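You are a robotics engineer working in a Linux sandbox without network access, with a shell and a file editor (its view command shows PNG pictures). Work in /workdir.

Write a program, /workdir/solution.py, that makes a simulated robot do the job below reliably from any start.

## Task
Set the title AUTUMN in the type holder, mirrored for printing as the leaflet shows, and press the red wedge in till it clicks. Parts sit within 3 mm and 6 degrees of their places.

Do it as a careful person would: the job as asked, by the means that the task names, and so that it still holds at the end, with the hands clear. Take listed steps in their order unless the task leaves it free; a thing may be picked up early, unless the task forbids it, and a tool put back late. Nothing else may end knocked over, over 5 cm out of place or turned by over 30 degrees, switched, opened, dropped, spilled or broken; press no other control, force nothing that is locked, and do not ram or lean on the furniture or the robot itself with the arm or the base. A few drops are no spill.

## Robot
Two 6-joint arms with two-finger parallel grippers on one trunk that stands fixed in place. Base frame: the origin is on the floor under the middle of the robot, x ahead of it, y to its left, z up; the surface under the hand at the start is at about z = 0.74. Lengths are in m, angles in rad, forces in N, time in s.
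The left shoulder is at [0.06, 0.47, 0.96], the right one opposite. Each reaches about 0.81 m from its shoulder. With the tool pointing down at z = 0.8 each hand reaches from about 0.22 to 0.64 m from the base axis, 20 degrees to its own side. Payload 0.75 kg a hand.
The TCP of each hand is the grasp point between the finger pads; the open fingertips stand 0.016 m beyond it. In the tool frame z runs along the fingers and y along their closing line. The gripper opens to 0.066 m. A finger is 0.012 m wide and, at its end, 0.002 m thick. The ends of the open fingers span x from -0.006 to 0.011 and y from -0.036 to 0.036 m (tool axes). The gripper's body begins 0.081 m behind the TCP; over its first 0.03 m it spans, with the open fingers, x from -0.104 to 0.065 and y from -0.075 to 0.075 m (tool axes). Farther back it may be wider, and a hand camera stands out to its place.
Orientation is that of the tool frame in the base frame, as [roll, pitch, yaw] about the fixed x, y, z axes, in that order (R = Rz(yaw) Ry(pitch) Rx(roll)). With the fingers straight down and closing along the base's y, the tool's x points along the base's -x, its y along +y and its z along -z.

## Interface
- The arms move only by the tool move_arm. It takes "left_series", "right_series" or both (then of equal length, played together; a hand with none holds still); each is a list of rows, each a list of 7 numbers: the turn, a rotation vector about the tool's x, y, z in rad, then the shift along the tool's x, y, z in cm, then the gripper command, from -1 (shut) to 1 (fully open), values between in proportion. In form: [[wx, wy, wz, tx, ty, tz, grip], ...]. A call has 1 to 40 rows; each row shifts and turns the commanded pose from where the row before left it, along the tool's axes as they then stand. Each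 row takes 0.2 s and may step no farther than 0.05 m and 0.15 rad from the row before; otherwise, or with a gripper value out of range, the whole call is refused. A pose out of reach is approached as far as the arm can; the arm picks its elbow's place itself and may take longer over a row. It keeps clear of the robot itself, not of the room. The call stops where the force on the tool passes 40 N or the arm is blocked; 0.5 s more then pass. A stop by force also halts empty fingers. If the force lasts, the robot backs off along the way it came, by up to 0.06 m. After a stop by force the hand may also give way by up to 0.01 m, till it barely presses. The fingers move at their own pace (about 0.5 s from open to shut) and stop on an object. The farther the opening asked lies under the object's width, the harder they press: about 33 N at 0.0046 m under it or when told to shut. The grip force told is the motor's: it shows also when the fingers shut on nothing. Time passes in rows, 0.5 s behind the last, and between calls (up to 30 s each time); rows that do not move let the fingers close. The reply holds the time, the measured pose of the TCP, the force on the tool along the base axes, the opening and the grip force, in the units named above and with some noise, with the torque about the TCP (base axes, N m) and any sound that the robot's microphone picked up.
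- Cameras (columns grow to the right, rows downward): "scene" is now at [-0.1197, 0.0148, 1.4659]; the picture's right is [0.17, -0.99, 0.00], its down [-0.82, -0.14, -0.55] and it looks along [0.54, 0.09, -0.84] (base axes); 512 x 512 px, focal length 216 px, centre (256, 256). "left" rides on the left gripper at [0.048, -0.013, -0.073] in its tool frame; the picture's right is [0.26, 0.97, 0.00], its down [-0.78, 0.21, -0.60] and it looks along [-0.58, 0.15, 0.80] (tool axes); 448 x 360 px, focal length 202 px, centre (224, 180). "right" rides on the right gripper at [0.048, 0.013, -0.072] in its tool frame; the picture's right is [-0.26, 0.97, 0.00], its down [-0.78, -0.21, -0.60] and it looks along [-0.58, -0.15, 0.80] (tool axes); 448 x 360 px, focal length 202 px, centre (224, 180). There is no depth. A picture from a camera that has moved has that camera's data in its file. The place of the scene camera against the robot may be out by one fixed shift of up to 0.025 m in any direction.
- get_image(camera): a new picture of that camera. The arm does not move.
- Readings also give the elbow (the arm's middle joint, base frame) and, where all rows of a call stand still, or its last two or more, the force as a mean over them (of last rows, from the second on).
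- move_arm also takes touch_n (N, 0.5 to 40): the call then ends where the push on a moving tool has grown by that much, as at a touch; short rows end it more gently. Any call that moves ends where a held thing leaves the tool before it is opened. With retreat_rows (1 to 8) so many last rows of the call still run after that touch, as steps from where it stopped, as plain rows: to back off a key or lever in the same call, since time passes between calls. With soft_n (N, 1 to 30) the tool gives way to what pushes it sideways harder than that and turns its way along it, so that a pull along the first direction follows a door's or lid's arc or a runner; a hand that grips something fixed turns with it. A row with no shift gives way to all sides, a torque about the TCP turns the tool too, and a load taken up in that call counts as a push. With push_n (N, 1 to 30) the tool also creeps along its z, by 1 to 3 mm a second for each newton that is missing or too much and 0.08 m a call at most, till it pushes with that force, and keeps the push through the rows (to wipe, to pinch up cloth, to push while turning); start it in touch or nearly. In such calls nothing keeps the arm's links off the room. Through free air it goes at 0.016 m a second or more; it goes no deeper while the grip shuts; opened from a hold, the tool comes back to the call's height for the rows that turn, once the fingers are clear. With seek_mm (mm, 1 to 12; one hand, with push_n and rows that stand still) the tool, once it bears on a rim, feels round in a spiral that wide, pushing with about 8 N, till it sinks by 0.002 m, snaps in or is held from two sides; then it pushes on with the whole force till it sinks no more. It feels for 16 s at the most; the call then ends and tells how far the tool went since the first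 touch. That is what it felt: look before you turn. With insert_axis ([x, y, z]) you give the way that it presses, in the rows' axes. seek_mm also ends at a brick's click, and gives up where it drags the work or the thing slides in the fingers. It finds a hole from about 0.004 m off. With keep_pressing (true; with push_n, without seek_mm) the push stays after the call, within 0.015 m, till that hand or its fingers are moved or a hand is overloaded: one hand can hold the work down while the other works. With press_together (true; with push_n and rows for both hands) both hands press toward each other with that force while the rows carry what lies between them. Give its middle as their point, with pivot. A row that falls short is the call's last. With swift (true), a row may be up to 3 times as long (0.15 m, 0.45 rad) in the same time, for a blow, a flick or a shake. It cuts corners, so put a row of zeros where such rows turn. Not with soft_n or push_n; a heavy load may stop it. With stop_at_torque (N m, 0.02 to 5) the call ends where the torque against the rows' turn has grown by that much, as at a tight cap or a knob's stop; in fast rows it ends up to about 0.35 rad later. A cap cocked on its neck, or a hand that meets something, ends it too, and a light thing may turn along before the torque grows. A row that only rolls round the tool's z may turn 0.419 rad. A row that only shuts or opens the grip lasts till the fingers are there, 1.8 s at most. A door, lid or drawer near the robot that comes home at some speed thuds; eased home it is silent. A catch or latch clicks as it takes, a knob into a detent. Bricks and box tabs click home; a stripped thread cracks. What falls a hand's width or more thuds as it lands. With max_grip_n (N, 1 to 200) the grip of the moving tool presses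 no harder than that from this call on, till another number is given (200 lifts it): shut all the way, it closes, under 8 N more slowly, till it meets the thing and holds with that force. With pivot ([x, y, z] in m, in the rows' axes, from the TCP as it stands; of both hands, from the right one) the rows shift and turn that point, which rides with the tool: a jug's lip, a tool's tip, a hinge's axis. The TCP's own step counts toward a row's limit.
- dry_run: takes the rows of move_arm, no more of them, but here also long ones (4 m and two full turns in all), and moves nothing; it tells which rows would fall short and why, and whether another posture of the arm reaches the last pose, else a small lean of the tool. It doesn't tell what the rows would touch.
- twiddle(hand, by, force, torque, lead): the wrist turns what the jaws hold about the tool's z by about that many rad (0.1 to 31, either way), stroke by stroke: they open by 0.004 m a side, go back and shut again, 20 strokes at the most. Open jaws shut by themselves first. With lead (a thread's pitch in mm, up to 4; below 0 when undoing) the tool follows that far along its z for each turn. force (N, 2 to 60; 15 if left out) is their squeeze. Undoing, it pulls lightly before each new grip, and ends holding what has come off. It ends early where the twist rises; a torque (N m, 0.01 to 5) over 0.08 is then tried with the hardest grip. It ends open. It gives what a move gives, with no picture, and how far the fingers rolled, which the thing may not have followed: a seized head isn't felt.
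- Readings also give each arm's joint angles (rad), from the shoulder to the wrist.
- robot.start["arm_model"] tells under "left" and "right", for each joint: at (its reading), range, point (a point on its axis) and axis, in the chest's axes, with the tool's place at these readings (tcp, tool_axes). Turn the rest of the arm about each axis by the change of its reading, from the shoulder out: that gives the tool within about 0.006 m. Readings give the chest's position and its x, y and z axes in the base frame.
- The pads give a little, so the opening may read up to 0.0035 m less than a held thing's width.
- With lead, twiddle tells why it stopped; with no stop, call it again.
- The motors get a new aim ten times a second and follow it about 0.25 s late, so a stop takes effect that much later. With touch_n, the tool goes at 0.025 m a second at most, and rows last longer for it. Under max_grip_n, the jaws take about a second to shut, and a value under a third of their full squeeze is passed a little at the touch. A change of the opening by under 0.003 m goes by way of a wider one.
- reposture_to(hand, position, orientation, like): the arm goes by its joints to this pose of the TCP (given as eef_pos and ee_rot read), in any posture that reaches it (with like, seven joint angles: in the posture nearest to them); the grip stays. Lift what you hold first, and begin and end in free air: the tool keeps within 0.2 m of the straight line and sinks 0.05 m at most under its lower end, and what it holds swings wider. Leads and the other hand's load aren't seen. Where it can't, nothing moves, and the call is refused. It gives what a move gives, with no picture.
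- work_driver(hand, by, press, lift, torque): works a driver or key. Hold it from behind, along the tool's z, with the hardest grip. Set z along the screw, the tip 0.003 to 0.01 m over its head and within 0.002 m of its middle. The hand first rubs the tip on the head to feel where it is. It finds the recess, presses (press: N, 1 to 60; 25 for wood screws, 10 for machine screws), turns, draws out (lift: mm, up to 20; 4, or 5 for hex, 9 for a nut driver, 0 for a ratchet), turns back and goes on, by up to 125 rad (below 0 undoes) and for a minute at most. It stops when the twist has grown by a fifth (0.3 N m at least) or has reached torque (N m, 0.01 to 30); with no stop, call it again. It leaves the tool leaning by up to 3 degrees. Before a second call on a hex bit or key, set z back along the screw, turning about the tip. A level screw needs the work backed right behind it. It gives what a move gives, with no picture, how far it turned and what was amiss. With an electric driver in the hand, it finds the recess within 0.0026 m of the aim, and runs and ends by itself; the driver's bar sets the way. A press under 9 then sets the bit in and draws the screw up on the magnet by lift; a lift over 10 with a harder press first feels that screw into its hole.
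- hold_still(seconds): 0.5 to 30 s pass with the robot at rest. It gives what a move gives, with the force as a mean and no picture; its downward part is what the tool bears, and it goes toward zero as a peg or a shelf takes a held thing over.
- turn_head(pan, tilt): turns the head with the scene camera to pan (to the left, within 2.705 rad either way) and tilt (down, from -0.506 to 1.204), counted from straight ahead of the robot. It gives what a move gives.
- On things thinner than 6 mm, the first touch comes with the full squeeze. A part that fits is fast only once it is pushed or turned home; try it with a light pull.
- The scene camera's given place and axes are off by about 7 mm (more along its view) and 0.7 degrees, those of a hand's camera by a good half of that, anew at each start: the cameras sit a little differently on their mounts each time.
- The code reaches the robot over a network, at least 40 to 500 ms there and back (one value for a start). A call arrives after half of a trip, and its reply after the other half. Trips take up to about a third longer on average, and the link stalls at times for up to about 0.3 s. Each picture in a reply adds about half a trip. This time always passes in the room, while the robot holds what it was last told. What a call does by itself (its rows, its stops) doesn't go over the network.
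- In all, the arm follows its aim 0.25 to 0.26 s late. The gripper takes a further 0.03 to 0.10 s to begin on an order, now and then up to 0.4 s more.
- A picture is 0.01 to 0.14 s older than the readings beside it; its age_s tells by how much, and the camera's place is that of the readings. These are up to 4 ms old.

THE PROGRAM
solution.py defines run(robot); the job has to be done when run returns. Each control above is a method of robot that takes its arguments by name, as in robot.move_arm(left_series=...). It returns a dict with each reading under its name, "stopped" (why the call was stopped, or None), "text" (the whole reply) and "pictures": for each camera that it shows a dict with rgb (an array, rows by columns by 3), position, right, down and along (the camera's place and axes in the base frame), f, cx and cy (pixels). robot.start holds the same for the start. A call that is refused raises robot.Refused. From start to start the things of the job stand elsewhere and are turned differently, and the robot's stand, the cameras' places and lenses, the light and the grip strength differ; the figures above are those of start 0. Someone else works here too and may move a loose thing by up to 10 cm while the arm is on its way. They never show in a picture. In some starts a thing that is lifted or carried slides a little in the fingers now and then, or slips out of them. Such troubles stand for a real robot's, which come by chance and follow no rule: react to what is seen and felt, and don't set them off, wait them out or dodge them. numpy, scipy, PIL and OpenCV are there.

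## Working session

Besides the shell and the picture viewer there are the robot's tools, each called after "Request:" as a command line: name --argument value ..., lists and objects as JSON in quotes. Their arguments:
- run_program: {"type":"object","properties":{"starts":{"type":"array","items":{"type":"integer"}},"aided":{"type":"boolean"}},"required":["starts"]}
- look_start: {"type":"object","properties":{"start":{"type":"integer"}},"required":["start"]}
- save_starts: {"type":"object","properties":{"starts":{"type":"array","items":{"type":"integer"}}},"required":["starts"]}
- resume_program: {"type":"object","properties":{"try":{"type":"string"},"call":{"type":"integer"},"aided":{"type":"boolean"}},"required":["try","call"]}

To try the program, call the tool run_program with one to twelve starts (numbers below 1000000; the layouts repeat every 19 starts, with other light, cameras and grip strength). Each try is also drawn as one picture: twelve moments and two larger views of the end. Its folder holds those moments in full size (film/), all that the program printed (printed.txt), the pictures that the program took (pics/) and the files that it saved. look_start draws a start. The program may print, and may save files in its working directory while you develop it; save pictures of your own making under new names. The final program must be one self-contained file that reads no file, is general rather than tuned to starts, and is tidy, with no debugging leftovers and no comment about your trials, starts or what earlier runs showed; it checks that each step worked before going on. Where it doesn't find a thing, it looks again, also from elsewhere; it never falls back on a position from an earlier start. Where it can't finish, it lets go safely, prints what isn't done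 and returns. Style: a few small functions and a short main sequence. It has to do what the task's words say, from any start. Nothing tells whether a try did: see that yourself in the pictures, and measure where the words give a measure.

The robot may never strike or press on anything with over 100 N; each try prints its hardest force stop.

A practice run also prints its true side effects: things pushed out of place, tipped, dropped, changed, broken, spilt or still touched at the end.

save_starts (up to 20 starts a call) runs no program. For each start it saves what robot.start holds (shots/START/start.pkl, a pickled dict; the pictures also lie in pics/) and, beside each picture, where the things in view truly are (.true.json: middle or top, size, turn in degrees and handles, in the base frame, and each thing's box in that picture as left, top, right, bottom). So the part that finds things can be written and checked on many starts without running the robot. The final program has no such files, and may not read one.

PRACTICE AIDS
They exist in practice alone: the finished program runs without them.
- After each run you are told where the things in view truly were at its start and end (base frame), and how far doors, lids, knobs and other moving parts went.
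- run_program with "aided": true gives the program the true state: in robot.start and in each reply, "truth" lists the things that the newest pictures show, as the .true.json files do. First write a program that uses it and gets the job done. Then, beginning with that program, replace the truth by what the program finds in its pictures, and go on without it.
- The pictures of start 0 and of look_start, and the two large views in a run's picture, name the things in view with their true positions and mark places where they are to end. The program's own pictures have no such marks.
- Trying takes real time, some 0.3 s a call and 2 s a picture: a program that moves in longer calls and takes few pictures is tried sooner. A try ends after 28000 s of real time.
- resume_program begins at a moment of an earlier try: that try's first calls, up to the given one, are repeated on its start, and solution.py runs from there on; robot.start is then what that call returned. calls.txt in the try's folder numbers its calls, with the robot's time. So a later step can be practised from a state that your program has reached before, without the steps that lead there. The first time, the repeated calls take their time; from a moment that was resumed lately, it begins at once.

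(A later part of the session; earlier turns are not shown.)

```bash
cd /workdir && grep -v "follow ask" runs/029_start2025/trace.txt | awk '/pick call 295/{p=1} p' | cut -c1-230 | head -190
```

```text
> pick call 295  wedge left lean 20 open 46
  look 63 call 300 l 0.2s W+1.00/35 wedge+1.00/31 jump [0.8 0.7 0.6 -0.1 0.0 -0.1]
    settle 1  from [-1.5 -3.9 3.9 -0.0 1.4 -0.6] to [-0.1 0.1 1.0 -0.0 0.2 -0.0] F [-2.7  3.8  2.9]
    settle 1  from [-0.1 0.1 21.0 -0.0 0.2 -0.0] to [-0.8 -0.9 -1.4 -0.3 0.3 0.4] F [-3.4  6.5  3. ]
  look 64 call 303 l 0.4s W+0.82/44 wedge+1.00/35 jump [-0.1 0.3 0.4 -0.0 -0.1 0.0]
    settle 3  from [-0.7 -1.2 -1.8 -0.3 0.4 0.4] to [-0.8 -0.7 -0.5 -0.2 0.7 -0.1] F [-2.9  6.1  2. ]
> set_part call 307  wedge 
> carry call 307  wedge [0.503 0.117 0.793]
  look 65 call 309 l 0.8s W-1.00/13 N+1.00/73 V+0.96/62 M+0.97/81 wedge+0.93/35 U+1.00/27 holder+1.00/61 jump [-0.5 -0.4 0.1 0.0 -0.1 -0.0] | held in holder [-76.6 -0.8 54.6 -0.5 -1.0 0.0] in hand [-0.4 0.5 0.4 -0.4 0.5 0.0]
> set_part call 309  wedge 
    settle 1  from [0.4 -0.8 12.6 -0.5 -1.0 0.0] to [0.2 -0.8 -0.9 -0.0 -0.2 -0.0] F [-0.7  1.   1.6]
  look 66 call 311 l 0.4s N+0.88/73 V+1.00/62 M+0.97/81 wedge+0.93/35 U-0.83/9 holder+1.00/57 jump [-0.1 -0.2 -0.1 -0.0 -0.0 0.0] | held in holder [-76.8 -0.9 41.0 -0.4 -0.1 -0.1] in hand [-0.5 0.7 0.4 -0.8 0.3 -0.0]
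    settle 4  from [-0.7 -1.9 13.8 -0.7 0.2 -0.1] to [0.3 -0.1 -0.9 -0.4 0.4 0.0] F [-6.8  4.   1.9]
  look 67 call 316 l 0.2s N+0.94/74 V+0.98/62 M+0.97/62 wedge+1.00/35 holder+1.00/58 jump [0.1 -0.2 -0.2 -0.1 0.0 -0.0] | held in holder [-75.7 0.8 26.5 -0.5 0.1 -0.0] in hand [-0.5 0.8 0.5 -1.1 0.4 -0.1]
    settle 6 FAIL from [0.9 0.3 1.2 -0.7 0.2 -0.0] to [2.2 0.5 -0.3 -0.8 0.2 -0.2] F [ 3.  -0.8  1.7]
    settle 3 FAIL from [3.6 2.1 5.8 -0.3 -0.2 -0.2] to [3.5 1.5 1.8 -0.7 -0.1 -0.1] F [-8.8  5.3  7.6]
  look 68 call 326 l 0.2s N+0.84/76 V+1.00/60 M+0.94/74 wedge+1.00/25 holder+1.00/55 jump [-0.1 -0.2 -0.0 -0.2 -0.0 -0.0] | held in holder [-74.5 0.2 21.1 -1.4 0.3 -0.1] in hand [-0.5 0.8 0.5 -1.3 0.3 -0.1]
    settle 1 FAIL from [1.7 0.2 4.1 -1.4 0.3 -0.1] to [2.5 1.4 3.9 -0.9 0.2 -0.4] F [-2.5  1.8 13. ]
> check_row call 330 
> look_at call 330   
  look 69 call 332 l 0.7s W+1.00/24 N+1.00/67 U+1.00/15 V+1.00/62 T+1.00/53 M+1.00/78 wedge-0.52/19 U+0.90/64 holder+0.94/112 jump [0.1 -0.2 -0.2 0.0 -0.0 -0.0]
> look_at call 332   
  look 70 call 335 r 0.4s W+1.00/41 U+0.90/64 A+0.61/57 V+1.00/62 T+1.00/52 M+0.94/58 U+1.00/56 holder+0.89/82 jump [0.7 1.0 0.1 -0.1 -0.0 0.1]
> look_at call 335   
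  look 71 call 338 l 0.3s N+0.95/68 V+0.98/62 M+0.92/32 wedge+0.66/19 holder+0.89/76 jump [0.1 -0.3 -0.4 -0.0 -0.1 -0.1]
  row True A[70.8 -0.0 15.4 -0.4 0.7 -0.3] U[48.2 0.5 15.5 1.4 -4.1 -0.5] T[25.1 -0.2 14.9 -0.9 -0.7 -0.2] U[3.3 -0.1 15.1 -0.7 -2.5 -0.1] M[-24.4 -0.0 14.7 -0.4 0.2 -0.2] N[-52.9 -0.1 15.0 -0.4 -2.1 -0.3] w[-76.5 -0.4 14.0 1.7 -0
> press_down call 338  wedge
> poke call 338  [-77.2  45. ] [-77.2  29.5]
  look 72 call 340 l 0.7s N+1.00/60 U+0.89/35 T+1.00/48 M+0.98/65 wedge+0.81/22 U+1.00/55 holder+0.95/130 jump [-0.8 -0.2 -0.3 0.1 0.1 -0.1]
    settle 3  from [2.8 0.4 15.1 0.1 -0.2 0.1] to [-0.4 0.4 -1.0 -0.0 0.4 -0.0] F [-10.9   8.7   1.1]
    settle 0  from [-0.4 0.4 -1.0 -0.0 0.4 -0.0] to [-0.4 0.4 -1.0 -0.0 0.4 -0.0] F [-10.9   8.7   1.1]
    settle 1 FAIL from [-0.4 0.4 3.0 -0.0 0.4 -0.0] to [-1.1 -1.1 -1.2 -0.2 0.4 -0.1] F [ 6.7 -5.3  1.6]
    settle 1 FAIL from [-1.1 -1.1 3.0 -0.2 0.4 -0.1] to [0.6 -0.7 2.8 -0.0 -0.2 -0.1] F [ 7.  -5.8  8.3]
    settle 1 FAIL from [0.6 -0.7 3.0 -0.0 -0.2 -0.1] to [1.1 -0.4 2.7 0.3 -0.6 0.1] F [ 2.6 -2.9 10.7]
    settle 1 FAIL from [1.1 -0.4 3.0 0.3 -0.6 0.1] to [1.3 -0.1 3.0 0.6 -0.6 -0.0] F [ 1.3 -2.2 11.7]
    settle 1 FAIL from [1.3 -0.1 3.0 0.6 -0.6 -0.0] to [1.4 0.1 2.7 0.8 -0.8 -0.1] F [ 2.7 -2.5 14.3]
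    settle 1 FAIL from [1.4 0.1 3.0 0.8 -0.8 -0.1] to [1.4 0.2 2.9 1.1 -0.7 0.0] F [ 0.9 -2.  16. ]
    settle 1 FAIL from [1.4 0.2 3.0 1.1 -0.7 0.0] to [1.4 0.2 2.9 1.5 -1.0 -0.0] F [ 2.  -2.  17.2]
    settle 1 FAIL from [1.4 0.2 3.0 1.5 -1.0 -0.0] to [1.5 0.2 2.9 2.1 -1.1 -0.1] F [-7.4  4.1 19.1]
    settle 1 FAIL from [1.5 0.2 3.0 2.1 -1.1 -0.1] to [1.4 0.3 2.9 2.2 -1.1 -0.1] F [ 0.4 -1.3 21.9]
    settle 1 FAIL from [1.4 0.3 3.0 2.2 -1.1 -0.1] to [0.8 0.0 3.0 2.4 -1.1 -0.1] F [-8.2  4.9 20.6]
    settle 1 FAIL from [0.8 0.0 3.0 2.4 -1.1 -0.1] to [0.9 -0.1 2.9 2.4 -1.1 -0.1] F [-4.1  1.9 23.8]
    settle 1 FAIL from [0.9 -0.1 3.0 2.4 -1.1 -0.1] to [1.3 -0.0 2.8 2.6 -1.5 -0.1] F [ 0.8 -2.7 28.6]
> check_row call 358 
> look_at call 358   
  look 73 call 360 l 0.5s W+1.00/56 N+0.98/71 U-0.67/3 V+1.00/62 T+1.00/54 M+0.98/83 wedge+0.64/16 U+0.97/61 holder+0.94/132 jump [0.5 -0.2 -0.8 -0.0 -0.2 0.1]
> look_at call 360   
  look 74 call 364 r 0.6s W+0.98/63 U+1.00/57 A+0.73/60 V+1.00/32 T+1.00/27 holder+0.87/56 jump [0.2 0.5 0.4 0.0 0.0 -0.1]
  row True A[70.4 0.8 16.0 1.2 1.6 -0.8] U[48.1 0.3 15.0 0.5 -3.4 -0.6] T[25.2 0.0 14.7 -0.5 -0.3 -0.4] U[3.4 0.0 15.1 -0.5 -2.5 0.2] M[-23.8 0.2 14.8 -0.2 -0.5 -0.7] N[-52.3 0.1 15.2 -0.5 -3.4 -0.5] w[-75.6 -0.6 14.3 0.7 0.8 2.7]
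> press_down call 364  wedge
> poke call 364  [-77.2  45. ] [-77.2  29.5]
  look 75 call 369 l 1.1s W-1.00/19 N+1.00/50 U+1.00/39 A+0.88/13 V+1.00/37 T+0.93/46 M+0.98/58 wedge+0.80/17 U+0.91/53 holder+0.85/154 jump [-0.5 -0.6 -0.2 -0.1 0.2 -0.4]
    settle 4  from [-1.6 -4.0 8.7 -0.4 0.9 0.5] to [0.7 0.5 -0.6 -0.5 0.4 0.0] F [-10.7   6.7  -1.1]
    settle 0  from [0.7 0.5 -0.6 -0.5 0.4 0.0] to [0.7 0.5 -0.6 -0.5 0.4 0.0] F [-10.7   6.7  -1.1]
    settle 1 FAIL from [0.7 0.5 3.0 -0.5 0.4 0.0] to [1.5 1.4 1.1 -0.2 0.1 0.0] F [ 3.4 -3.8  1. ]
    settle 1 FAIL from [1.5 1.4 3.0 -0.2 0.1 0.0] to [0.5 1.0 1.1 -0.1 -0.1 -0.0] F [10.4 -8.9  5.6]
    settle 1 FAIL from [0.5 1.0 3.0 -0.1 -0.1 -0.0] to [0.7 0.7 2.7 0.0 -0.4 -0.1] F [ 8.8 -7.8  7. ]
    settle 1 FAIL from [0.7 0.7 3.0 0.0 -0.4 -0.1] to [1.0 0.6 2.8 0.1 -0.5 -0.2] F [ 8.  -5.9 10. ]
    settle 1 FAIL from [1.0 0.6 3.0 0.1 -0.5 -0.2] to [1.1 0.4 3.1 0.2 -0.5 -0.2] F [ 4.2 -3.8  9.3]
    settle 1 FAIL from [1.1 0.4 3.0 0.2 -0.5 -0.2] to [1.0 0.2 2.7 0.4 -0.8 -0.2] F [ 7.  -5.  12.3]
    settle 1 FAIL from [1.0 0.2 3.0 0.4 -0.8 -0.2] to [1.1 -0.3 2.7 0.4 -0.8 -0.0] F [ 5.3 -5.  13.7]
    settle 1 FAIL from [1.1 -0.3 3.0 0.4 -0.8 -0.0] to [1.3 -0.3 2.8 0.6 -0.8 -0.0] F [ 3.1 -5.  16.4]
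    settle 1 FAIL from [1.3 -0.3 3.0 0.6 -0.8 -0.0] to [1.4 -0.4 2.9 1.5 -0.9 0.0] F [ 3.5 -4.3 18.9]
    settle 1 FAIL from [1.4 -0.4 3.0 1.5 -0.9 0.0] to [1.9 -0.3 2.9 1.5 -1.0 0.0] F [ 2.3 -4.  20.8]
    settle 1 FAIL from [1.9 -0.3 3.0 1.5 -1.0 0.0] to [1.9 -0.3 2.9 2.1 -1.0 -0.1] F [-3.6  0.5 21.5]
    settle 1 FAIL from [1.9 -0.3 3.0 2.1 -1.0 -0.1] to [2.1 -0.3 2.8 2.4 -1.4 -0.1] F [ 3.4 -5.2 25.8]
> check_row call 388 
> look_at call 388   
  look 76 call 390 l 0.6s W+0.96/93 N+0.98/70 U+1.00/55 A+0.78/59 V+0.96/62 T+1.00/52 M+0.96/78 wedge+0.65/30 U+0.90/64 holder+0.92/165 jump [-0.1 0.2 0.3 0.0 0.0 0.1]
  row True A[71.0 0.8 15.0 -0.1 0.6 0.0] U[48.0 0.4 14.4 -0.6 -2.1 -0.1] T[25.5 0.2 14.6 -1.3 -1.1 0.0] U[3.1 0.2 14.7 -0.9 -2.0 0.0] M[-24.3 0.0 14.6 -1.0 0.4 -0.1] N[-52.6 -0.2 14.9 -0.9 -2.1 -0.1] w[-79.2 -0.8 17.6 1.1 -1.4 -0.
> press_down call 390  wedge
> poke call 390  [-77.2  45. ] [-77.2  29.5]
  look 77 call 392 l 1.0s W+1.00/25 N+0.89/36 U+0.94/51 A+0.87/50 V+1.00/49 T+0.93/47 M+1.00/35 wedge-0.59/34 U+1.00/41 holder+0.87/102 jump [0.2 -0.6 -0.4 -0.0 0.1 0.0]
    settle 5  from [-2.0 2.7 13.9 0.2 -0.3 0.1] to [-1.1 0.3 1.1 0.1 0.5 0.3] F [-7.8  7.7  1. ]
    settle 0  from [-1.1 0.3 1.1 0.1 0.5 0.3] to [-1.1 0.3 1.1 0.1 0.5 0.3] F [-7.8  7.7  1. ]
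    settle 1 FAIL from [-1.1 0.3 3.0 0.1 0.5 0.3] to [1.0 0.1 0.7 0.2 -0.2 -0.0] F [ 2.5 -3.   2.5]
    settle 1 FAIL from [1.0 0.1 3.0 0.2 -0.2 -0.0] to [1.6 0.3 0.6 0.4 -0.6 -0.1] F [ 0.6 -2.1  2.9]
    settle 1 FAIL from [1.6 0.3 3.0 0.4 -0.6 -0.1] to [-0.3 -0.2 -1.1 0.7 -0.5 -0.6] F [ 2.7 -3.   2.7]
    settle 1 FAIL from [-0.3 -0.2 3.0 0.7 -0.5 -0.6] to [0.1 0.2 2.7 1.2 -0.5 -0.1] F [ 2.6 -3.7  7.9]
    settle 1 FAIL from [0.1 0.2 3.0 1.2 -0.5 -0.1] to [1.1 0.2 2.7 1.2 -1.1 -0.2] F [ 2.2 -2.5 10.6]
    settle 1 FAIL from [1.1 0.2 3.0 1.2 -1.1 -0.2] to [1.2 0.5 3.0 1.7 -1.6 -0.6] F [ 2.4 -3.2 11.3]
    settle 1 FAIL from [1.2 0.5 3.0 1.7 -1.6 -0.6] to [1.0 0.7 2.9 1.8 -1.7 -0.6] F [ 1.8 -3.5 12.7]
    settle 1 FAIL from [1.0 0.7 3.0 1.8 -1.7 -0.6] to [0.5 0.7 3.0 1.8 -1.7 -0.5] F [-2.4  2.7 14.2]
    settle 1 FAIL from [0.5 0.7 3.0 1.8 -1.7 -0.5] to [0.4 0.7 3.0 1.7 -1.7 -0.6] F [-3.1  2.  15.1]
    settle 1 FAIL from [0.4 0.7 3.0 1.7 -1.7 -0.6] to [0.9 0.8 2.9 1.8 -1.8 -0.7] F [ 0.1 -1.8 18.3]
    settle 1 FAIL from [0.9 0.8 3.0 1.8 -1.8 -0.7] to [0.6 0.7 3.0 1.8 -1.7 -0.7] F [-0.7  1.1 20.3]
    settle 1 FAIL from [0.6 0.7 3.0 1.8 -1.7 -0.7] to [0.6 0.5 2.9 1.6 -1.6 -0.6] F [-4.7  4.7 20.9]
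    settle 1 FAIL from [0.6 0.5 3.0 1.6 -1.6 -0.6] to [0.9 0.6 2.9 1.6 -1.7 -0.5] F [-1.5  1.8 24.2]
    settle 1 FAIL from [0.9 0.6 3.0 1.6 -1.7 -0.5] to [1.0 0.6 2.9 1.3 -1.8 -0.7] F [-7.   6.3 25.8]
> check_row call 414 
> look_at call 414   
  look 78 call 416 l 1.0s W+1.00/93 N+0.79/71 U+0.96/54 A+0.87/55 V+1.00/50 T+1.00/46 M+0.97/86 wedge-0.36/32 U+0.89/55 holder+0.92/180 jump [-0.4 0.2 0.6 -0.0 -0.2 -0.1]
> look_at call 416   
  look 79 call 418 l 0.6s W+1.00/37 N+0.85/68 U+1.00/44 A-0.87/10 V+0.97/59 T+0.91/50 M+0.94/65 wedge+0.95/25 U+0.91/53 holder+0.82/158 jump [-0.2 -0.4 -0.6 0.0 0.2 0.0]
  row True A[70.8 0.6 14.3 -0.6 1.1 0.0] U[46.9 0.2 14.7 -0.6 -1.6 -0.2] T[25.0 0.2 14.6 -1.0 -0.5 -0.1] U[3.0 0.2 14.7 -0.4 -2.0 0.3] M[-24.4 -0.1 14.7 -1.4 0.2 -0.1] N[-53.1 0.4 14.3 -0.0 -1.5 -0.2] w[-75.1 0.4 16.3 -0.6 0.6 0.1
> press_down call 418  wedge
> plan call 418  wedge 
> pick call 418  wedge left lean 0 open 46
  look 80 call 420 l 0.4s N+1.00/72 U+0.97/61 A+0.94/54 T+0.86/58 M+0.86/81 wedge+0.89/33 U+0.91/60 holder+0.88/166 jump [0.0 0.1 -0.1 0.2 0.0 -0.1]
    settle 1  from [-0.2 -0.0 10.6 -1.8 -0.2 6.7] to [-0.5 1.2 -0.0 -0.3 0.2 0.2] F [ 2.1 -2.6  2.8]
    settle 1  from [-0.8 1.5 20.0 -0.3 0.2 0.2] to [0.1 -1.0 -0.6 -0.3 0.2 -0.2] F [-1.   1.9  2.8]
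  look 81 call 423 l 0.4s N+0.90/64 U+0.96/61 A+0.86/62 T+0.90/58 M+0.80/81 wedge+0.73/35 U+0.94/60 holder+0.82/204 jump [-0.0 0.0 0.4 -0.0 0.0 0.0]
    settle 0  from [0.2 -0.7 -0.8 -0.8 0.3 0.5] to [0.2 -0.7 -0.8 -0.8 0.3 0.5] F [-1.   1.9  2.8]
> put_down call 424  wedge 
> carry call 424  wedge [0.41  0.11  0.776]
  look 82 call 426 l 0.6s N+0.96/33 V+0.93/62 wedge+0.83/35 holder+0.91/75 jump [-0.0 -0.1 0.2 -0.0 -0.1 0.1]
    settle 1  from [-1.1 0.1 26.2 0.5 -0.7 -0.2] to [-2.7 0.3 -0.9 0.3 0.3 -0.0] F [-3.5  1.9  2.6]
    settle 1  from [-2.7 0.3 6.1 0.3 0.3 -0.0] to [0.8 -0.3 0.4 -0.3 -0.2 -0.2] F [-0.8 -0.9  3.3]
> search call 430  wedge
> look_at call 430   
  look 83 call 432 l 0.5s W+0.96/93 N+0.83/68 U+0.84/42 A-0.80/10 V+0.98/62 T+0.96/50 M+0.97/74 U+0.96/53 holder+0.93/81 jump [-0.1 -0.3 -0.2 -0.1 0.0 -0.1]
> find_stray call 432   wedge 
  strays look 83 wedge 4
> look_at call 432  
  look 84 call 434 l 1.0s W-1.00/18 N+0.93/74 U+0.95/50 A+0.89/24 V-1.00/20 T+0.80/49 M+0.81/73 U+0.97/52 holder+0.73/126 jump [-0.3 0.2 0.1 0.2 0.3 0.0]
  strays look 84 wedge 4
> look_at call 434  
  look 85 call 436 l 0.2s V+0.96/62 M+1.00/14 U+1.00/19 holder+1.00/34 jump [-0.1 0.4 -0.1 -0.1 -0.1 0.0]
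  strays look 85 wedge 4
> look_at call 436  
  look 86 call 438 l 0.3s W+0.97/80 N+0.83/86 U-1.00/7 V+0.95/25 T+1.00/16 M+0.96/70 U+1.00/32 holder+0.92/140 jump [0.1 -0.2 0.2 0.2 -0.1 0.1]
  strays look 86 wedge 4
> look_at call 438  
  look 87 call 440 l 0.5s W+0.96/88 N+0.88/23 V+0.95/62 holder+0.90/71 jump [0.4 -0.2 0.4 -0.1 0.0 0.1]
  strays look 87 wedge 4
  way up 11.9 at [0.41  0.111 0.74 ] up [0. 0. 1.] z [0. 0. 1.]
> look_at call 440  
  look 88 call 442 l 0.6s W+1.00/74 N+0.88/13 V+1.00/61 M+0.85/28 U-1.00/7 wedge+0.87/35 holder+0.92/73 jump [-0.6 -0.4 0.1 -0.1 0.0 -0.0]
> plan call 442  wedge 
> pick call 442  wedge left lean 0 open 46
  look 89 call 444 l 0.5s W+0.96/44 N+0.87/51 V+0.96/62 wedge+1.00/33 holder+0.82/101 jump [0.3 -0.3 0.4 -0.0 -0.1 0.1]
    settle 1  from [-0.2 -1.6 13.3 0.1 0.3 -0.2] to [0.3 -0.6 0.1 0.2 0.4 -0.1] F [ 1.4 -2.1  2.4]
    settle 2  from [0.3 -0.6 20.1 0.2 0.4 -0.1] to [0.9 0.1 -1.1 0.5 0.1 0.3] F [-6.   6.3  2. ]
  look 90 call 448 l 0.3s W+0.97/52 N-0.64/8 V+0.98/62 wedge+1.00/33 holder+0.81/58 jump [0.2 0.0 0.2 -0.1 0.0 0.0]
    settle 3  from [0.9 -0.0 -1.3 0.4 0.1 0.4] to [1.0 -0.3 0.4 0.7 -0.1 -0.4] F [-2.5  2.2  1.4]
> set_part call 452  wedge 
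> carry call 452  wedge [0.502 0.117 0.793]
  look 91 call 454 l 0.2s N+1.00/73 V+1.00/62 M+0.96/60 wedge+0.95/35 holder+0.91/61 jump [-0.2 -0.2 0.0 0.1 -0.1 -0.1] | held in holder [-77.8 -2.3 52.5 -0.7 0.7 0.1] in hand [-0.3 0.4 0.7 -0.4 -0.2 0.0]
> set_part call 454  wedge 
    settle 1  from [-0.8 -2.3 10.5 -0.7 0.7 0.1] to [1.6 1.3 1.6 0.3 0.0 -0.0] F [ 1.3 -1.3  2.8]
  look 92 call 456 l 0.2s N+0.88/71 V+1.00/56 M+0.86/70 wedge+0.87/33 holder+0.82/47 jump [-0.0 0.1 -0.0 0.1 0.0 -0.0] | held in holder [-75.5 1.1 43.8 0.1 0.3 0.1] in hand [-0.4 0.5 0.6 -0.6 -0.4 -0.1]
    settle 4 FAIL from [0.6 0.2 16.5 -0.2 0.6 0.1] to [-1.2 -0.6 -1.7 -0.5 0.9 -0.1] F [-8.9  6.8 -0.5]
  look 93 call 461 l 0.2s N+0.97/70 V+1.00/26 M+0.94/58 wedge+0.80/33 holder+0.93/44 jump [0.2 -0.1 -0.1 0.0 -0.0 -0.0] | held in holder [-76.3 0.5 25.9 -0.4 -0.6 0.0] in hand [0.3 0.5 0.4 -0.9 0.8 -0.1]
    settle 0  from [0.2 -0.0 0.6 -0.6 -0.5 0.0] to [0.2 -0.0 0.6 -0.6 -0.5 0.0] F [-8.9  6.8 -0.5]
    settle 3 FAIL from [1.8 1.4 6.6 -0.2 -0.9 0.0] to [2.0 2.8 2.8 -0.1 -0.7 0.5] F [-5.9  5.3  7.3]
  look 94 call 465 l 0.2s N+1.00/66 V+1.00/21 M+0.91/56 wedge+0.80/20 holder+0.95/49 jump [-0.0 -0.0 -0.1 0.0 0.0 0.0] | held in holder [-76.1 1.8 22.3 -0.5 -0.2 0.6] in hand [0.2 0.5 0.3 -1.0 0.6 -0.2]
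    settle 2  from [-0.1 1.0 -4.9 -0.7 0.2 0.5] to [-0.2 -0.3 -1.1 -0.8 -0.1 0.1] F [10.5 -7.2 -4. ]
  look 95 call 469 l 0.1s N+0.94/73 V+1.00/25 M+0.91/58 wedge+0.87/35 holder+0.88/43 jump [-0.0 -0.1 0.1 0.0 -0.0 -0.0] | held in holder [-75.7 0.4 26.3 -0.6 -3.1 0.1] in hand [1.1 0.5 0.1 -1.1 3.3 -0.3]
    settle 3  from [1.2 0.3 1.0 -0.8 -3.0 0.2] to [-0.2 -0.4 1.0 0.6 -1.1 -0.0] F [-8.8  7.   1.4]
    settle 2  from [1.3 1.0 7.0 1.0 -1.6 -0.0] to [1.6 0.4 0.8 0.8 -1.3 -0.3] F [ 0.4 -1.1  2. ]
  look 96 call 475 l 0.4s N+0.97/72 V-1.00/14 M+0.96/54 wedge+0.90/23 holder+0.88/48 jump [0.0 -0.2 0.0 -0.0 -0.1 -0.1] | held in holder [-77.1 -0.8 20.0 0.4 -1.4 -0.1] in hand [1.0 0.5 0.2 -1.2 3.8 -0.4]
    settle 1  from [-0.9 -0.8 3.0 0.4 -1.4 -0.1] to [0.3 0.5 0.1 0.4 -1.3 -0.1] F [-8.9  7.7  2.6]
> check_row call 479 
> look_at call 479   
  look 97 call 481 l 0.7s W+1.00/25 N+1.00/67 U-1.00/8 V+1.00/62 T+1.00/53 M+0.94/78 U+0.95/64 wedge+1.00/16 holder+0.94/92 jump [0.1 0.1 0.2 -0.0 -0.0 0.0]
> look_at call 481   
  look 98 call 485 r 0.6s W+0.97/73 U+1.00/56 A+0.82/58 V+1.00/38 T+1.00/29 holder+0.86/57 jump [0.1 0.3 0.6 0.0 -0.1 0.0]
  row True A[70.5 1.2 16.0 1.1 1.5 -0.5] U[47.9 0.5 14.7 0.0 -2.8 -0.2] T[25.5 0.5 14.3 -0.3 -1.5 -0.1] U[2.8 0.5 14.8 -0.1 -1.9 -0.1] M[-24.3 0.4 14.5 -0.7 -0.4 -0.3] N[-53.8 0.5 14.6 -0.3 -1.0 -0.4] w[-75.9 -0.0 15.4 -0.7 0.2 -1
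> press_down call 485  wedge
> poke call 485  [-77.2  45. ] [-77.2  29.5]
  look 99 call 490 l 0.7s N+1.00/54 U+0.88/54 A+0.90/54 V+1.00/47 T+0.96/42 M+1.00/35 U+1.00/36 wedge+1.00/30 holder+0.96/104 jump [0.4 -0.1 -0.4 0.2 0.2 0.1]
    settle 2  from [4.8 -6.5 10.2 0.6 0.5 -0.0] to [-0.6 0.6 -0.6 -0.2 0.3 0.6] F [-5.5  6.9  2.5]
    settle 0  from [-0.6 0.6 -0.6 -0.2 0.3 0.6] to [-0.6 0.6 -0.6 -0.2 0.3 0.6] F [-5.5  6.9  2.5]
    settle 1 FAIL from [-0.6 0.6 3.0 -0.2 0.3 0.6] to [1.3 1.3 1.8 0.1 -0.1 -0.3] F [ 1.3 -2.2  1.6]
    settle 1 FAIL from [1.3 1.3 3.0 0.1 -0.1 -0.3] to [-0.5 -0.2 -0.0 -0.1 0.1 -0.3] F [ 1.5 -2.3  1.1]
    settle 1 FAIL from [-0.5 -0.2 3.0 -0.1 0.1 -0.3] to [-0.3 -0.2 0.6 0.4 -0.6 -0.3] F [ 2.1 -3.3  2.6]
!! call 497 ['heard: snap']
    settle 1 FAIL from [-0.3 -0.2 3.0 0.4 -0.6 -0.3] to [0.6 -0.6 -0.0 -0.6 -1.3 -1.0] F [ 0.3 -1.3  4.8]
!! call 498 ['heard: pop']
> check_row call 499 
> look_at call 499   
  look 100 call 501 l 0.8s W+0.98/93 N+0.84/65 U+1.00/55 A+0.94/57 V+1.00/50 T+1.00/46 M+0.96/88 U+0.90/55 wedge+0.92/21 holder+0.96/179 jump [-0.3 0.2 0.4 -0.1 -0.2 -0.1]
  row True A[71.3 0.8 14.2 -0.4 -0.6 0.0] U[47.0 0.3 14.7 -0.7 -2.4 -0.7] T[24.9 0.4 14.4 -0.8 -1.2 -0.1] U[2.2 0.4 14.7 -0.2 -1.3 -0.3] M[-24.3 0.2 14.6 -1.3 -1.0 -0.5] N[-53.9 0.4 14.4 -1.0 -1.4 -0.7] w[-75.8 0.2 14.8 -0.3 1.1 -
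> press_down call 501  wedge
> poke call 501  [-77.2  45. ] [-77.2  29.5]
  look 101 call 503 l 0.3s N+0.94/72 U+0.91/26 T+0.94/50 M+1.00/75 U+1.00/54 wedge+1.00/19 holder+0.84/85 jump [0.0 -0.1 0.1 -0.0 0.0 -0.1]
    settle 4  from [0.7 -1.4 12.3 -0.4 0.1 0.1] to [-0.3 -0.7 -0.6 -0.5 0.5 0.2] F [-7.9  9.   0.9]
    settle 0  from [-0.3 -0.7 -0.6 -0.5 0.5 0.2] to [-0.3 -0.7 -0.6 -0.5 0.5 0.2] F [-7.9  9.   0.9]
    settle 1 FAIL from [-0.3 -0.7 3.0 -0.5 0.5 0.2] to [1.5 1.0 0.3 0.2 -0.3 -0.1] F [ 2.8 -2.8  1.5]
    settle 1 FAIL from [1.5 1.0 3.0 0.2 -0.3 -0.1] to [-0.7 -1.4 -2.2 0.1 -0.3 -0.2] F [ 3.8 -3.3  1.2]
    settle 1 FAIL from [-0.7 -1.4 3.0 0.1 -0.3 -0.2] to [0.2 -0.3 1.6 0.4 -0.6 -0.3] F [ 0.5 -1.6  0.7]
!! call 512 ['heard: snap']
    settle 1 FAIL from [0.2 -0.3 3.0 0.4 -0.6 -0.3] to [0.3 0.4 1.7 1.2 -0.8 -0.6] F [ 2.7 -5.2  7.2]
> check_row call 514 
> look_at call 514   
  look 102 call 516 l 0.5s W+0.96/64 N+1.00/74 V+0.98/62 T+1.00/49 M+1.00/88 U+0.97/58 wedge+1.00/19 holder+0.91/109 jump [-0.3 -0.4 -0.1 0.0 -0.1 0.1]
> look_at call 516   
  look 103 call 520 r 0.6s W+0.99/76 U+1.00/57 A+0.85/60 V+0.96/42 T+1.00/30 holder+0.96/56 jump [0.0 0.1 0.5 0.0 -0.1 0.1]
  row True A[70.6 1.1 15.9 1.1 1.0 -0.7] U[47.9 0.3 14.7 -0.1 -3.0 -0.3] T[25.1 0.5 14.5 -0.1 -0.3 -0.2] U[3.1 0.5 14.9 -0.1 -2.5 0.1] M[-24.3 0.4 14.5 -0.5 -0.0 -0.3] N[-53.8 0.4 14.5 -0.6 -1.4 -0.4] w[-75.9 0.2 15.0 -0.7 0.4 -1.
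> withdraw call 520 
```

Request:
run_program --starts '[655802,2019,2025,2006,2015,380001]' --aided true

```text
start 655802: the program ran to its end; ended at 2018 s after 1135 calls; force stops 0; side effects: none; picture: runs/030_start655802/film.png
truly, at the start (base frame, m): type holder middle [0.539, -0.045, 0.753], turned -94.0 degrees; letter-a type block middle [0.452, 0.051, 0.752], turned -21.0 degrees; letter-u type block middle [0.447, -0.057, 0.752], turned -85.0 degrees; letter-t type block middle [0.553, -0.239, 0.752], turned 165.0 degrees; letter-u type block middle [0.513, 0.151, 0.752], turned -163.0 degrees; letter-m type block middle [0.377, -0.125, 0.752], turned -133.0 degrees; letter-n type block middle [0.36, 0.065, 0.752], turned 128.0 degrees; locking wedge middle [0.489, -0.18, 0.75], turned -127.0 degrees; letter-w type block middle [0.376, -0.067, 0.752], turned -86.0 degrees; letter-v type block middle [0.431, -0.005, 0.752], turned -95.0 degrees; door lever middle [0.656, 0.411, 1.021], turned to -0.0 degrees (shut 0.0, open 40.0); stove pillar middle [0.396, -0.381, 0.773], turned -90.0 degrees; stove pillar middle [0.396, -0.427, 0.773], turned -90.0 degrees; pillar rack middle [0.396, -0.45, 0.746], turned -90.0 degrees; stove pillar middle [0.396, -0.473, 0.773], turned -90.0 degrees; type leaflet middle [0.695, -0.079, 0.873], turned -91.0 degrees
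truly, at the end (base frame, m): type holder middle [0.541, -0.049, 0.753], turned -94.0 degrees; letter-a type block middle [0.536, -0.119, 0.766], turned -94.0 degrees; letter-u type block middle [0.538, -0.095, 0.766], turned -94.0 degrees; letter-t type block middle [0.539, -0.073, 0.766], turned -94.0 degrees; letter-u type block middle [0.541, -0.051, 0.766], turned -94.0 degrees; letter-m type block middle [0.542, -0.024, 0.766], turned -93.0 degrees; letter-n type block middle [0.544, 0.006, 0.766], turned -92.0 degrees; locking wedge middle [0.372, 0.144, 0.75], turned -180.0 degrees; stove pillar middle [0.396, -0.381, 0.773], turned -90.0 degrees; stove pillar middle [0.396, -0.427, 0.773], turned -90.0 degrees; stove pillar middle [0.396, -0.473, 0.773], turned -90.0 degrees; pillar rack middle [0.396, -0.45, 0.746], turned -90.0 degrees; seal handle middle [0.396, -0.519, 0.777], turned -90.0 degrees; tealight middle [0.536, -0.425, 0.747], turned -90.0 degrees; square seal head middle [0.411, -0.6, 0.75], turned -78.0 degrees; letter-w type block middle [0.376, -0.067, 0.752], turned -86.0 degrees
truly, parts that move: door lever turns from 0 (shut) to 40 (open) degrees: -0 at the start, -0 to -0 on the way, -0 at the end
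Setback: the wedge doesn't go between the rails.
Setback: no hand reaches the place of the wedge.
!! find_in_hand look 120 wedge True [-0.3 0.3 0.2 -0.2 4.4 0.4]
Setback: the wedge doesn't go between the rails.
Setback: no hand reaches the place of the wedge.
Setback: the wedge doesn't go between the rails.
Setback: no hand reaches the place of the wedge.
Setback: the wedge doesn't go between the rails.
Setback: the wedge doesn't go between the rails.
Setback: no hand reaches the place of the wedge.
Not done: still to be set: wedge; the wedge isn't pressed in.
latched False row AUTUMN done: calls 1135 looks 255 real 2870s

start 2019: the program ran to its end; ended at 709 s after 358 calls; force stops 0; side effects: none; picture: runs/030_start2019/film.png
truly, at the start (base frame, m): type holder middle [0.523, 0.05, 0.753], turned -91.0 degrees; letter-a type block middle [0.428, 0.189, 0.752], turned -151.0 degrees; letter-u type block middle [0.489, -0.244, 0.752], turned -170.0 degrees; letter-t type block middle [0.493, -0.092, 0.752], turned 85.0 degrees; letter-u type block middle [0.378, 0.127, 0.752], turned 122.0 degrees; letter-m type block middle [0.461, -0.145, 0.752], turned 72.0 degrees; letter-n type block middle [0.359, 0.05, 0.752], turned 85.0 degrees; locking wedge middle [0.547, -0.09, 0.75], turned -103.0 degrees; letter-w type block middle [0.376, -0.017, 0.752], turned -86.0 degrees; letter-v type block middle [0.431, 0.045, 0.752], turned -95.0 degrees; stove pillar middle [0.396, -0.331, 0.773], turned -90.0 degrees; stove pillar middle [0.396, -0.377, 0.773], turned -90.0 degrees; stove pillar middle [0.396, -0.423, 0.773], turned -90.0 degrees; pillar rack middle [0.396, -0.4, 0.746], turned -90.0 degrees; seal handle middle [0.396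, -0.469, 0.777], turned -90.0 degrees; tealight middle [0.536, -0.375, 0.747], turned -90.0 degrees
truly, at the end (base frame, m): type holder middle [0.523, 0.05, 0.753], turned -91.0 degrees; letter-a type block middle [0.522, -0.02, 0.766], turned -91.0 degrees; letter-u type block middle [0.523, 0.048, 0.766], turned -91.0 degrees; letter-t type block middle [0.523, 0.025, 0.766], turned -91.0 degrees; letter-u type block middle [0.522, 0.004, 0.766], turned -91.0 degrees; letter-m type block middle [0.523, 0.074, 0.766], turned -91.0 degrees; letter-n type block middle [0.524, 0.103, 0.766], turned -91.0 degrees; locking wedge middle [0.524, 0.126, 0.764], turned 89.0 degrees; stove pillar middle [0.396, -0.377, 0.773], turned -90.0 degrees; stove pillar middle [0.396, -0.331, 0.773], turned -90.0 degrees; stove pillar middle [0.396, -0.423, 0.773], turned -90.0 degrees; seal handle middle [0.396, -0.469, 0.777], turned -90.0 degrees; pillar rack middle [0.396, -0.4, 0.746], turned -90.0 degrees; tealight middle [0.536, -0.375, 0.747], turned -90.0 degrees; sealing set board middle [0.516, -0.525, 0.747], turned -90.0 degrees; melting spoon middle [0.376, -0.664, 0.748], turned -90.0 degrees
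!! call 349 ['heard: snap']
AUTUMN is set and the wedge has clicked in.
latched True row AUTUMNw done: calls 358 looks 75 real 992s

start 2025: the program ran to its end; ended at 948 s after 441 calls; force stops 0; side effects: none; picture: runs/030_start2025/film.png
truly, at the start (base frame, m): type holder middle [0.519, 0.04, 0.753], turned -81.0 degrees; letter-a type block middle [0.407, 0.096, 0.752], turned -2.0 degrees; letter-u type block middle [0.419, -0.094, 0.752], turned 70.0 degrees; letter-t type block middle [0.375, -0.154, 0.752], turned -62.0 degrees; letter-u type block middle [0.506, -0.099, 0.752], turned -162.0 degrees; letter-m type block middle [0.368, -0.218, 0.752], turned -142.0 degrees; letter-n type block middle [0.429, 0.146, 0.752], turned 32.0 degrees; locking wedge middle [0.354, -0.105, 0.75], turned 95.0 degrees; letter-w type block middle [0.376, -0.017, 0.752], turned -86.0 degrees; letter-v type block middle [0.431, 0.045, 0.752], turned -95.0 degrees; stove pillar middle [0.396, -0.331, 0.773], turned -90.0 degrees; stove pillar middle [0.396, -0.377, 0.773], turned -90.0 degrees; pillar rack middle [0.396, -0.4, 0.746], turned -90.0 degrees; stove pillar middle [0.396, -0.423, 0.773], turned -90.0 degrees; type leaflet middle [0.691, 0.024, 0.873], turned -92.0 degrees; tealight middle [0.536, -0.375, 0.747], turned -90.0 degrees
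truly, at the end (base frame, m): type holder middle [0.519, 0.04, 0.753], turned -81.0 degrees; letter-a type block middle [0.531, -0.029, 0.766], turned -81.0 degrees; letter-u type block middle [0.527, -0.006, 0.766], turned -81.0 degrees; letter-t type block middle [0.524, 0.016, 0.766], turned -81.0 degrees; letter-u type block middle [0.519, 0.038, 0.766], turned -81.0 degrees; letter-m type block middle [0.515, 0.065, 0.766], turned -81.0 degrees; letter-n type block middle [0.51, 0.094, 0.766], turned -81.0 degrees; locking wedge middle [0.507, 0.115, 0.764], turned 99.0 degrees; stove pillar middle [0.396, -0.377, 0.773], turned -90.0 degrees; stove pillar middle [0.396, -0.331, 0.773], turned -90.0 degrees; stove pillar middle [0.396, -0.423, 0.773], turned -90.0 degrees; seal handle middle [0.396, -0.469, 0.777], turned -90.0 degrees; pillar rack middle [0.396, -0.4, 0.746], turned -90.0 degrees; tealight middle [0.536, -0.375, 0.747], turned -90.0 degrees; sealing set board middle [0.516, -0.525, 0.747], turned -90.0 degrees; melting spoon middle [0.376, -0.664, 0.748], turned -90.0 degrees
truly, parts that move: door lever turns from 0 (shut) to 40 (open) degrees: -0 at the start, -0 to -0 on the way, -0 at the end
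Setback: the T isn't where it was.
!! call 432 ['heard: snap']
AUTUMN is set and the wedge has clicked in.
latched True row AUTUMNw done: calls 441 looks 92 real 1292s

start 2006: the program ran to its end; ended at 785 s after 373 calls; force stops 0; side effects: none; picture: runs/030_start2006/film.png
truly, at the start (base frame, m): type holder middle [0.519, 0.041, 0.753], turned -81.0 degrees; letter-a type block middle [0.407, 0.096, 0.752], turned -2.0 degrees; letter-u type block middle [0.419, -0.094, 0.752], turned 70.0 degrees; letter-t type block middle [0.375, -0.154, 0.752], turned -62.0 degrees; letter-u type block middle [0.506, -0.098, 0.752], turned -162.0 degrees; letter-m type block middle [0.368, -0.218, 0.752], turned -142.0 degrees; letter-n type block middle [0.429, 0.146, 0.752], turned 32.0 degrees; locking wedge middle [0.354, -0.104, 0.75], turned 95.0 degrees; letter-w type block middle [0.376, -0.017, 0.752], turned -86.0 degrees; letter-v type block middle [0.431, 0.045, 0.752], turned -95.0 degrees; stove pillar middle [0.396, -0.331, 0.773], turned -90.0 degrees; stove pillar middle [0.396, -0.377, 0.773], turned -90.0 degrees; stove pillar middle [0.396, -0.423, 0.773], turned -90.0 degrees; pillar rack middle [0.396, -0.4, 0.746], turned -90.0 degrees; type leaflet middle [0.691, 0.024, 0.873], turned -92.0 degrees; tealight middle [0.536, -0.375, 0.747], turned -90.0 degrees
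truly, at the end (base frame, m): type holder middle [0.519, 0.041, 0.753], turned -81.0 degrees; letter-a type block middle [0.531, -0.029, 0.766], turned -81.0 degrees; letter-u type block middle [0.527, -0.005, 0.766], turned -81.0 degrees; letter-t type block middle [0.524, 0.016, 0.766], turned -81.0 degrees; letter-u type block middle [0.52, 0.038, 0.766], turned -81.0 degrees; letter-m type block middle [0.516, 0.065, 0.766], turned -81.0 degrees; letter-n type block middle [0.511, 0.094, 0.766], turned -80.0 degrees; locking wedge middle [0.507, 0.115, 0.764], turned 100.0 degrees; stove pillar middle [0.396, -0.377, 0.773], turned -90.0 degrees; stove pillar middle [0.396, -0.331, 0.773], turned -90.0 degrees; stove pillar middle [0.396, -0.423, 0.773], turned -90.0 degrees; seal handle middle [0.396, -0.469, 0.777], turned -90.0 degrees; pillar rack middle [0.396, -0.4, 0.746], turned -90.0 degrees; square seal head middle [0.411, -0.55, 0.75], turned -78.0 degrees; tealight middle [0.536, -0.375, 0.747], turned -90.0 degrees; sealing set board middle [0.516, -0.525, 0.747], turned -90.0 degrees
!! call 363 ['heard: snap']
AUTUMN is set and the wedge has clicked in.
latched True row AUTUMNw done: calls 373 looks 74 real 1046s

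start 2015: the program ran to its end; ended at 491 s after 249 calls; force stops 0; side effects: none; picture: runs/030_start2015/film.png
truly, at the start (base frame, m): type holder middle [0.408, -0.037, 0.753], turned 89.0 degrees; letter-a type block middle [0.303, 0.131, 0.752], turned 41.0 degrees; letter-u type block middle [0.435, -0.222, 0.752], turned -142.0 degrees; letter-t type block middle [0.381, -0.194, 0.752], turned -102.0 degrees; letter-u type block middle [0.384, -0.268, 0.752], turned 23.0 degrees; letter-m type block middle [0.285, -0.203, 0.752], turned -161.0 degrees; letter-n type block middle [0.427, 0.131, 0.752], turned -122.0 degrees; locking wedge middle [0.333, 0.061, 0.75], turned -98.0 degrees; stove pillar middle [0.296, -0.381, 0.773], turned -90.0 degrees; letter-v type block middle [0.331, -0.005, 0.752], turned -95.0 degrees; type leaflet middle [0.597, -0.126, 0.873], turned -89.0 degrees; stove pillar middle [0.296, -0.427, 0.773], turned -90.0 degrees; letter-w type block middle [0.276, -0.067, 0.752], turned -86.0 degrees; tealight middle [0.436, -0.425, 0.747], turned -90.0 degrees; stove pillar middle [0.296, -0.473, 0.773], turned -90.0 degrees; pillar rack middle [0.296, -0.45, 0.746], turned -90.0 degrees
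truly, at the end (base frame, m): type holder middle [0.408, -0.037, 0.753], turned 89.0 degrees; letter-a type block middle [0.409, 0.034, 0.766], turned 89.0 degrees; letter-u type block middle [0.409, 0.01, 0.766], turned 89.0 degrees; letter-t type block middle [0.409, -0.012, 0.766], turned 89.0 degrees; letter-u type block middle [0.408, -0.035, 0.766], turned 89.0 degrees; letter-m type block middle [0.408, -0.062, 0.766], turned 88.0 degrees; letter-n type block middle [0.407, -0.091, 0.766], turned 88.0 degrees; locking wedge middle [0.407, -0.113, 0.764], turned -91.0 degrees; stove pillar middle [0.296, -0.381, 0.773], turned -90.0 degrees; stove pillar middle [0.296, -0.427, 0.773], turned -90.0 degrees; stove pillar middle [0.296, -0.473, 0.773], turned -90.0 degrees; pillar rack middle [0.296, -0.45, 0.746], turned -90.0 degrees; seal handle middle [0.296, -0.519, 0.777], turned -90.0 degrees; tealight middle [0.436, -0.425, 0.747], turned -90.0 degrees; door lever middle [0.556, 0.411, 1.021], turned to -0.0 degrees (shut 0.0, open 40.0); square seal head middle [0.311, -0.6, 0.75], turned -78.0 degrees
truly, parts that move: door turns from 0 (shut) to 100 (open) degrees: 0 at the start, 0 to 0 on the way, 0 at the end; door lever turns from 0 (shut) to 40 (open) degrees: -0 at the start, -0 to -0 on the way, -0 at the end
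!! call 243 ['heard: snap']
AUTUMN is set and the wedge has clicked in.
latched True row AUTUMNw done: calls 249 looks 59 real 691s

start 380001: the program ran to its end; ended at 455 s after 260 calls; force stops 0; side effects: none; picture: runs/030_start380001/film.png
truly, at the start (base frame, m): type holder middle [0.408, -0.037, 0.753], turned 89.0 degrees; letter-a type block middle [0.303, 0.131, 0.752], turned 41.0 degrees; letter-u type block middle [0.435, -0.222, 0.752], turned -142.0 degrees; letter-t type block middle [0.381, -0.194, 0.752], turned -102.0 degrees; letter-u type block middle [0.384, -0.268, 0.752], turned 23.0 degrees; letter-m type block middle [0.285, -0.203, 0.752], turned -161.0 degrees; letter-n type block middle [0.427, 0.131, 0.752], turned -122.0 degrees; locking wedge middle [0.333, 0.061, 0.75], turned -98.0 degrees; letter-v type block middle [0.331, -0.005, 0.752], turned -95.0 degrees; letter-w type block middle [0.276, -0.067, 0.752], turned -86.0 degrees; stove pillar middle [0.296, -0.381, 0.773], turned -90.0 degrees; type leaflet middle [0.597, -0.126, 0.873], turned -89.0 degrees; stove pillar middle [0.296, -0.427, 0.773], turned -90.0 degrees; tealight middle [0.436, -0.425, 0.747], turned -90.0 degrees; stove pillar middle [0.296, -0.473, 0.773], turned -90.0 degrees; pillar rack middle [0.296, -0.45, 0.746], turned -90.0 degrees
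truly, at the end (base frame, m): type holder middle [0.407, -0.037, 0.753], turned 89.0 degrees; letter-a type block middle [0.409, 0.033, 0.766], turned 89.0 degrees; letter-u type block middle [0.408, 0.009, 0.766], turned 89.0 degrees; letter-t type block middle [0.407, -0.013, 0.766], turned 89.0 degrees; letter-u type block middle [0.407, -0.035, 0.766], turned 89.0 degrees; letter-m type block middle [0.407, -0.062, 0.766], turned 89.0 degrees; letter-n type block middle [0.406, -0.092, 0.766], turned 89.0 degrees; locking wedge middle [0.406, -0.113, 0.764], turned -91.0 degrees; stove pillar middle [0.296, -0.381, 0.773], turned -90.0 degrees; stove pillar middle [0.296, -0.427, 0.773], turned -90.0 degrees; stove pillar middle [0.296, -0.473, 0.773], turned -90.0 degrees; pillar rack middle [0.296, -0.45, 0.746], turned -90.0 degrees; seal handle middle [0.296, -0.519, 0.777], turned -90.0 degrees; tealight middle [0.436, -0.425, 0.747], turned -90.0 degrees; door lever middle [0.556, 0.411, 1.021], turned to -0.0 degrees (shut 0.0, open 40.0); square seal head middle [0.311, -0.6, 0.75], turned -78.0 degrees
truly, parts that move: door turns from 0 (shut) to 100 (open) degrees: 0 at the start, 0 to 0 on the way, 0 at the end; door lever turns from 0 (shut) to 40 (open) degrees: -0 at the start, -0 to -0 on the way, -0 at the end
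!! call 232 ['heard: snap']
!! call 234 ['heard: pop']
!! call 254 ['heard: snap']
AUTUMN is set and the wedge has clicked in.
latched True row AUTUMNw done: calls 260 looks 59 real 653s
```

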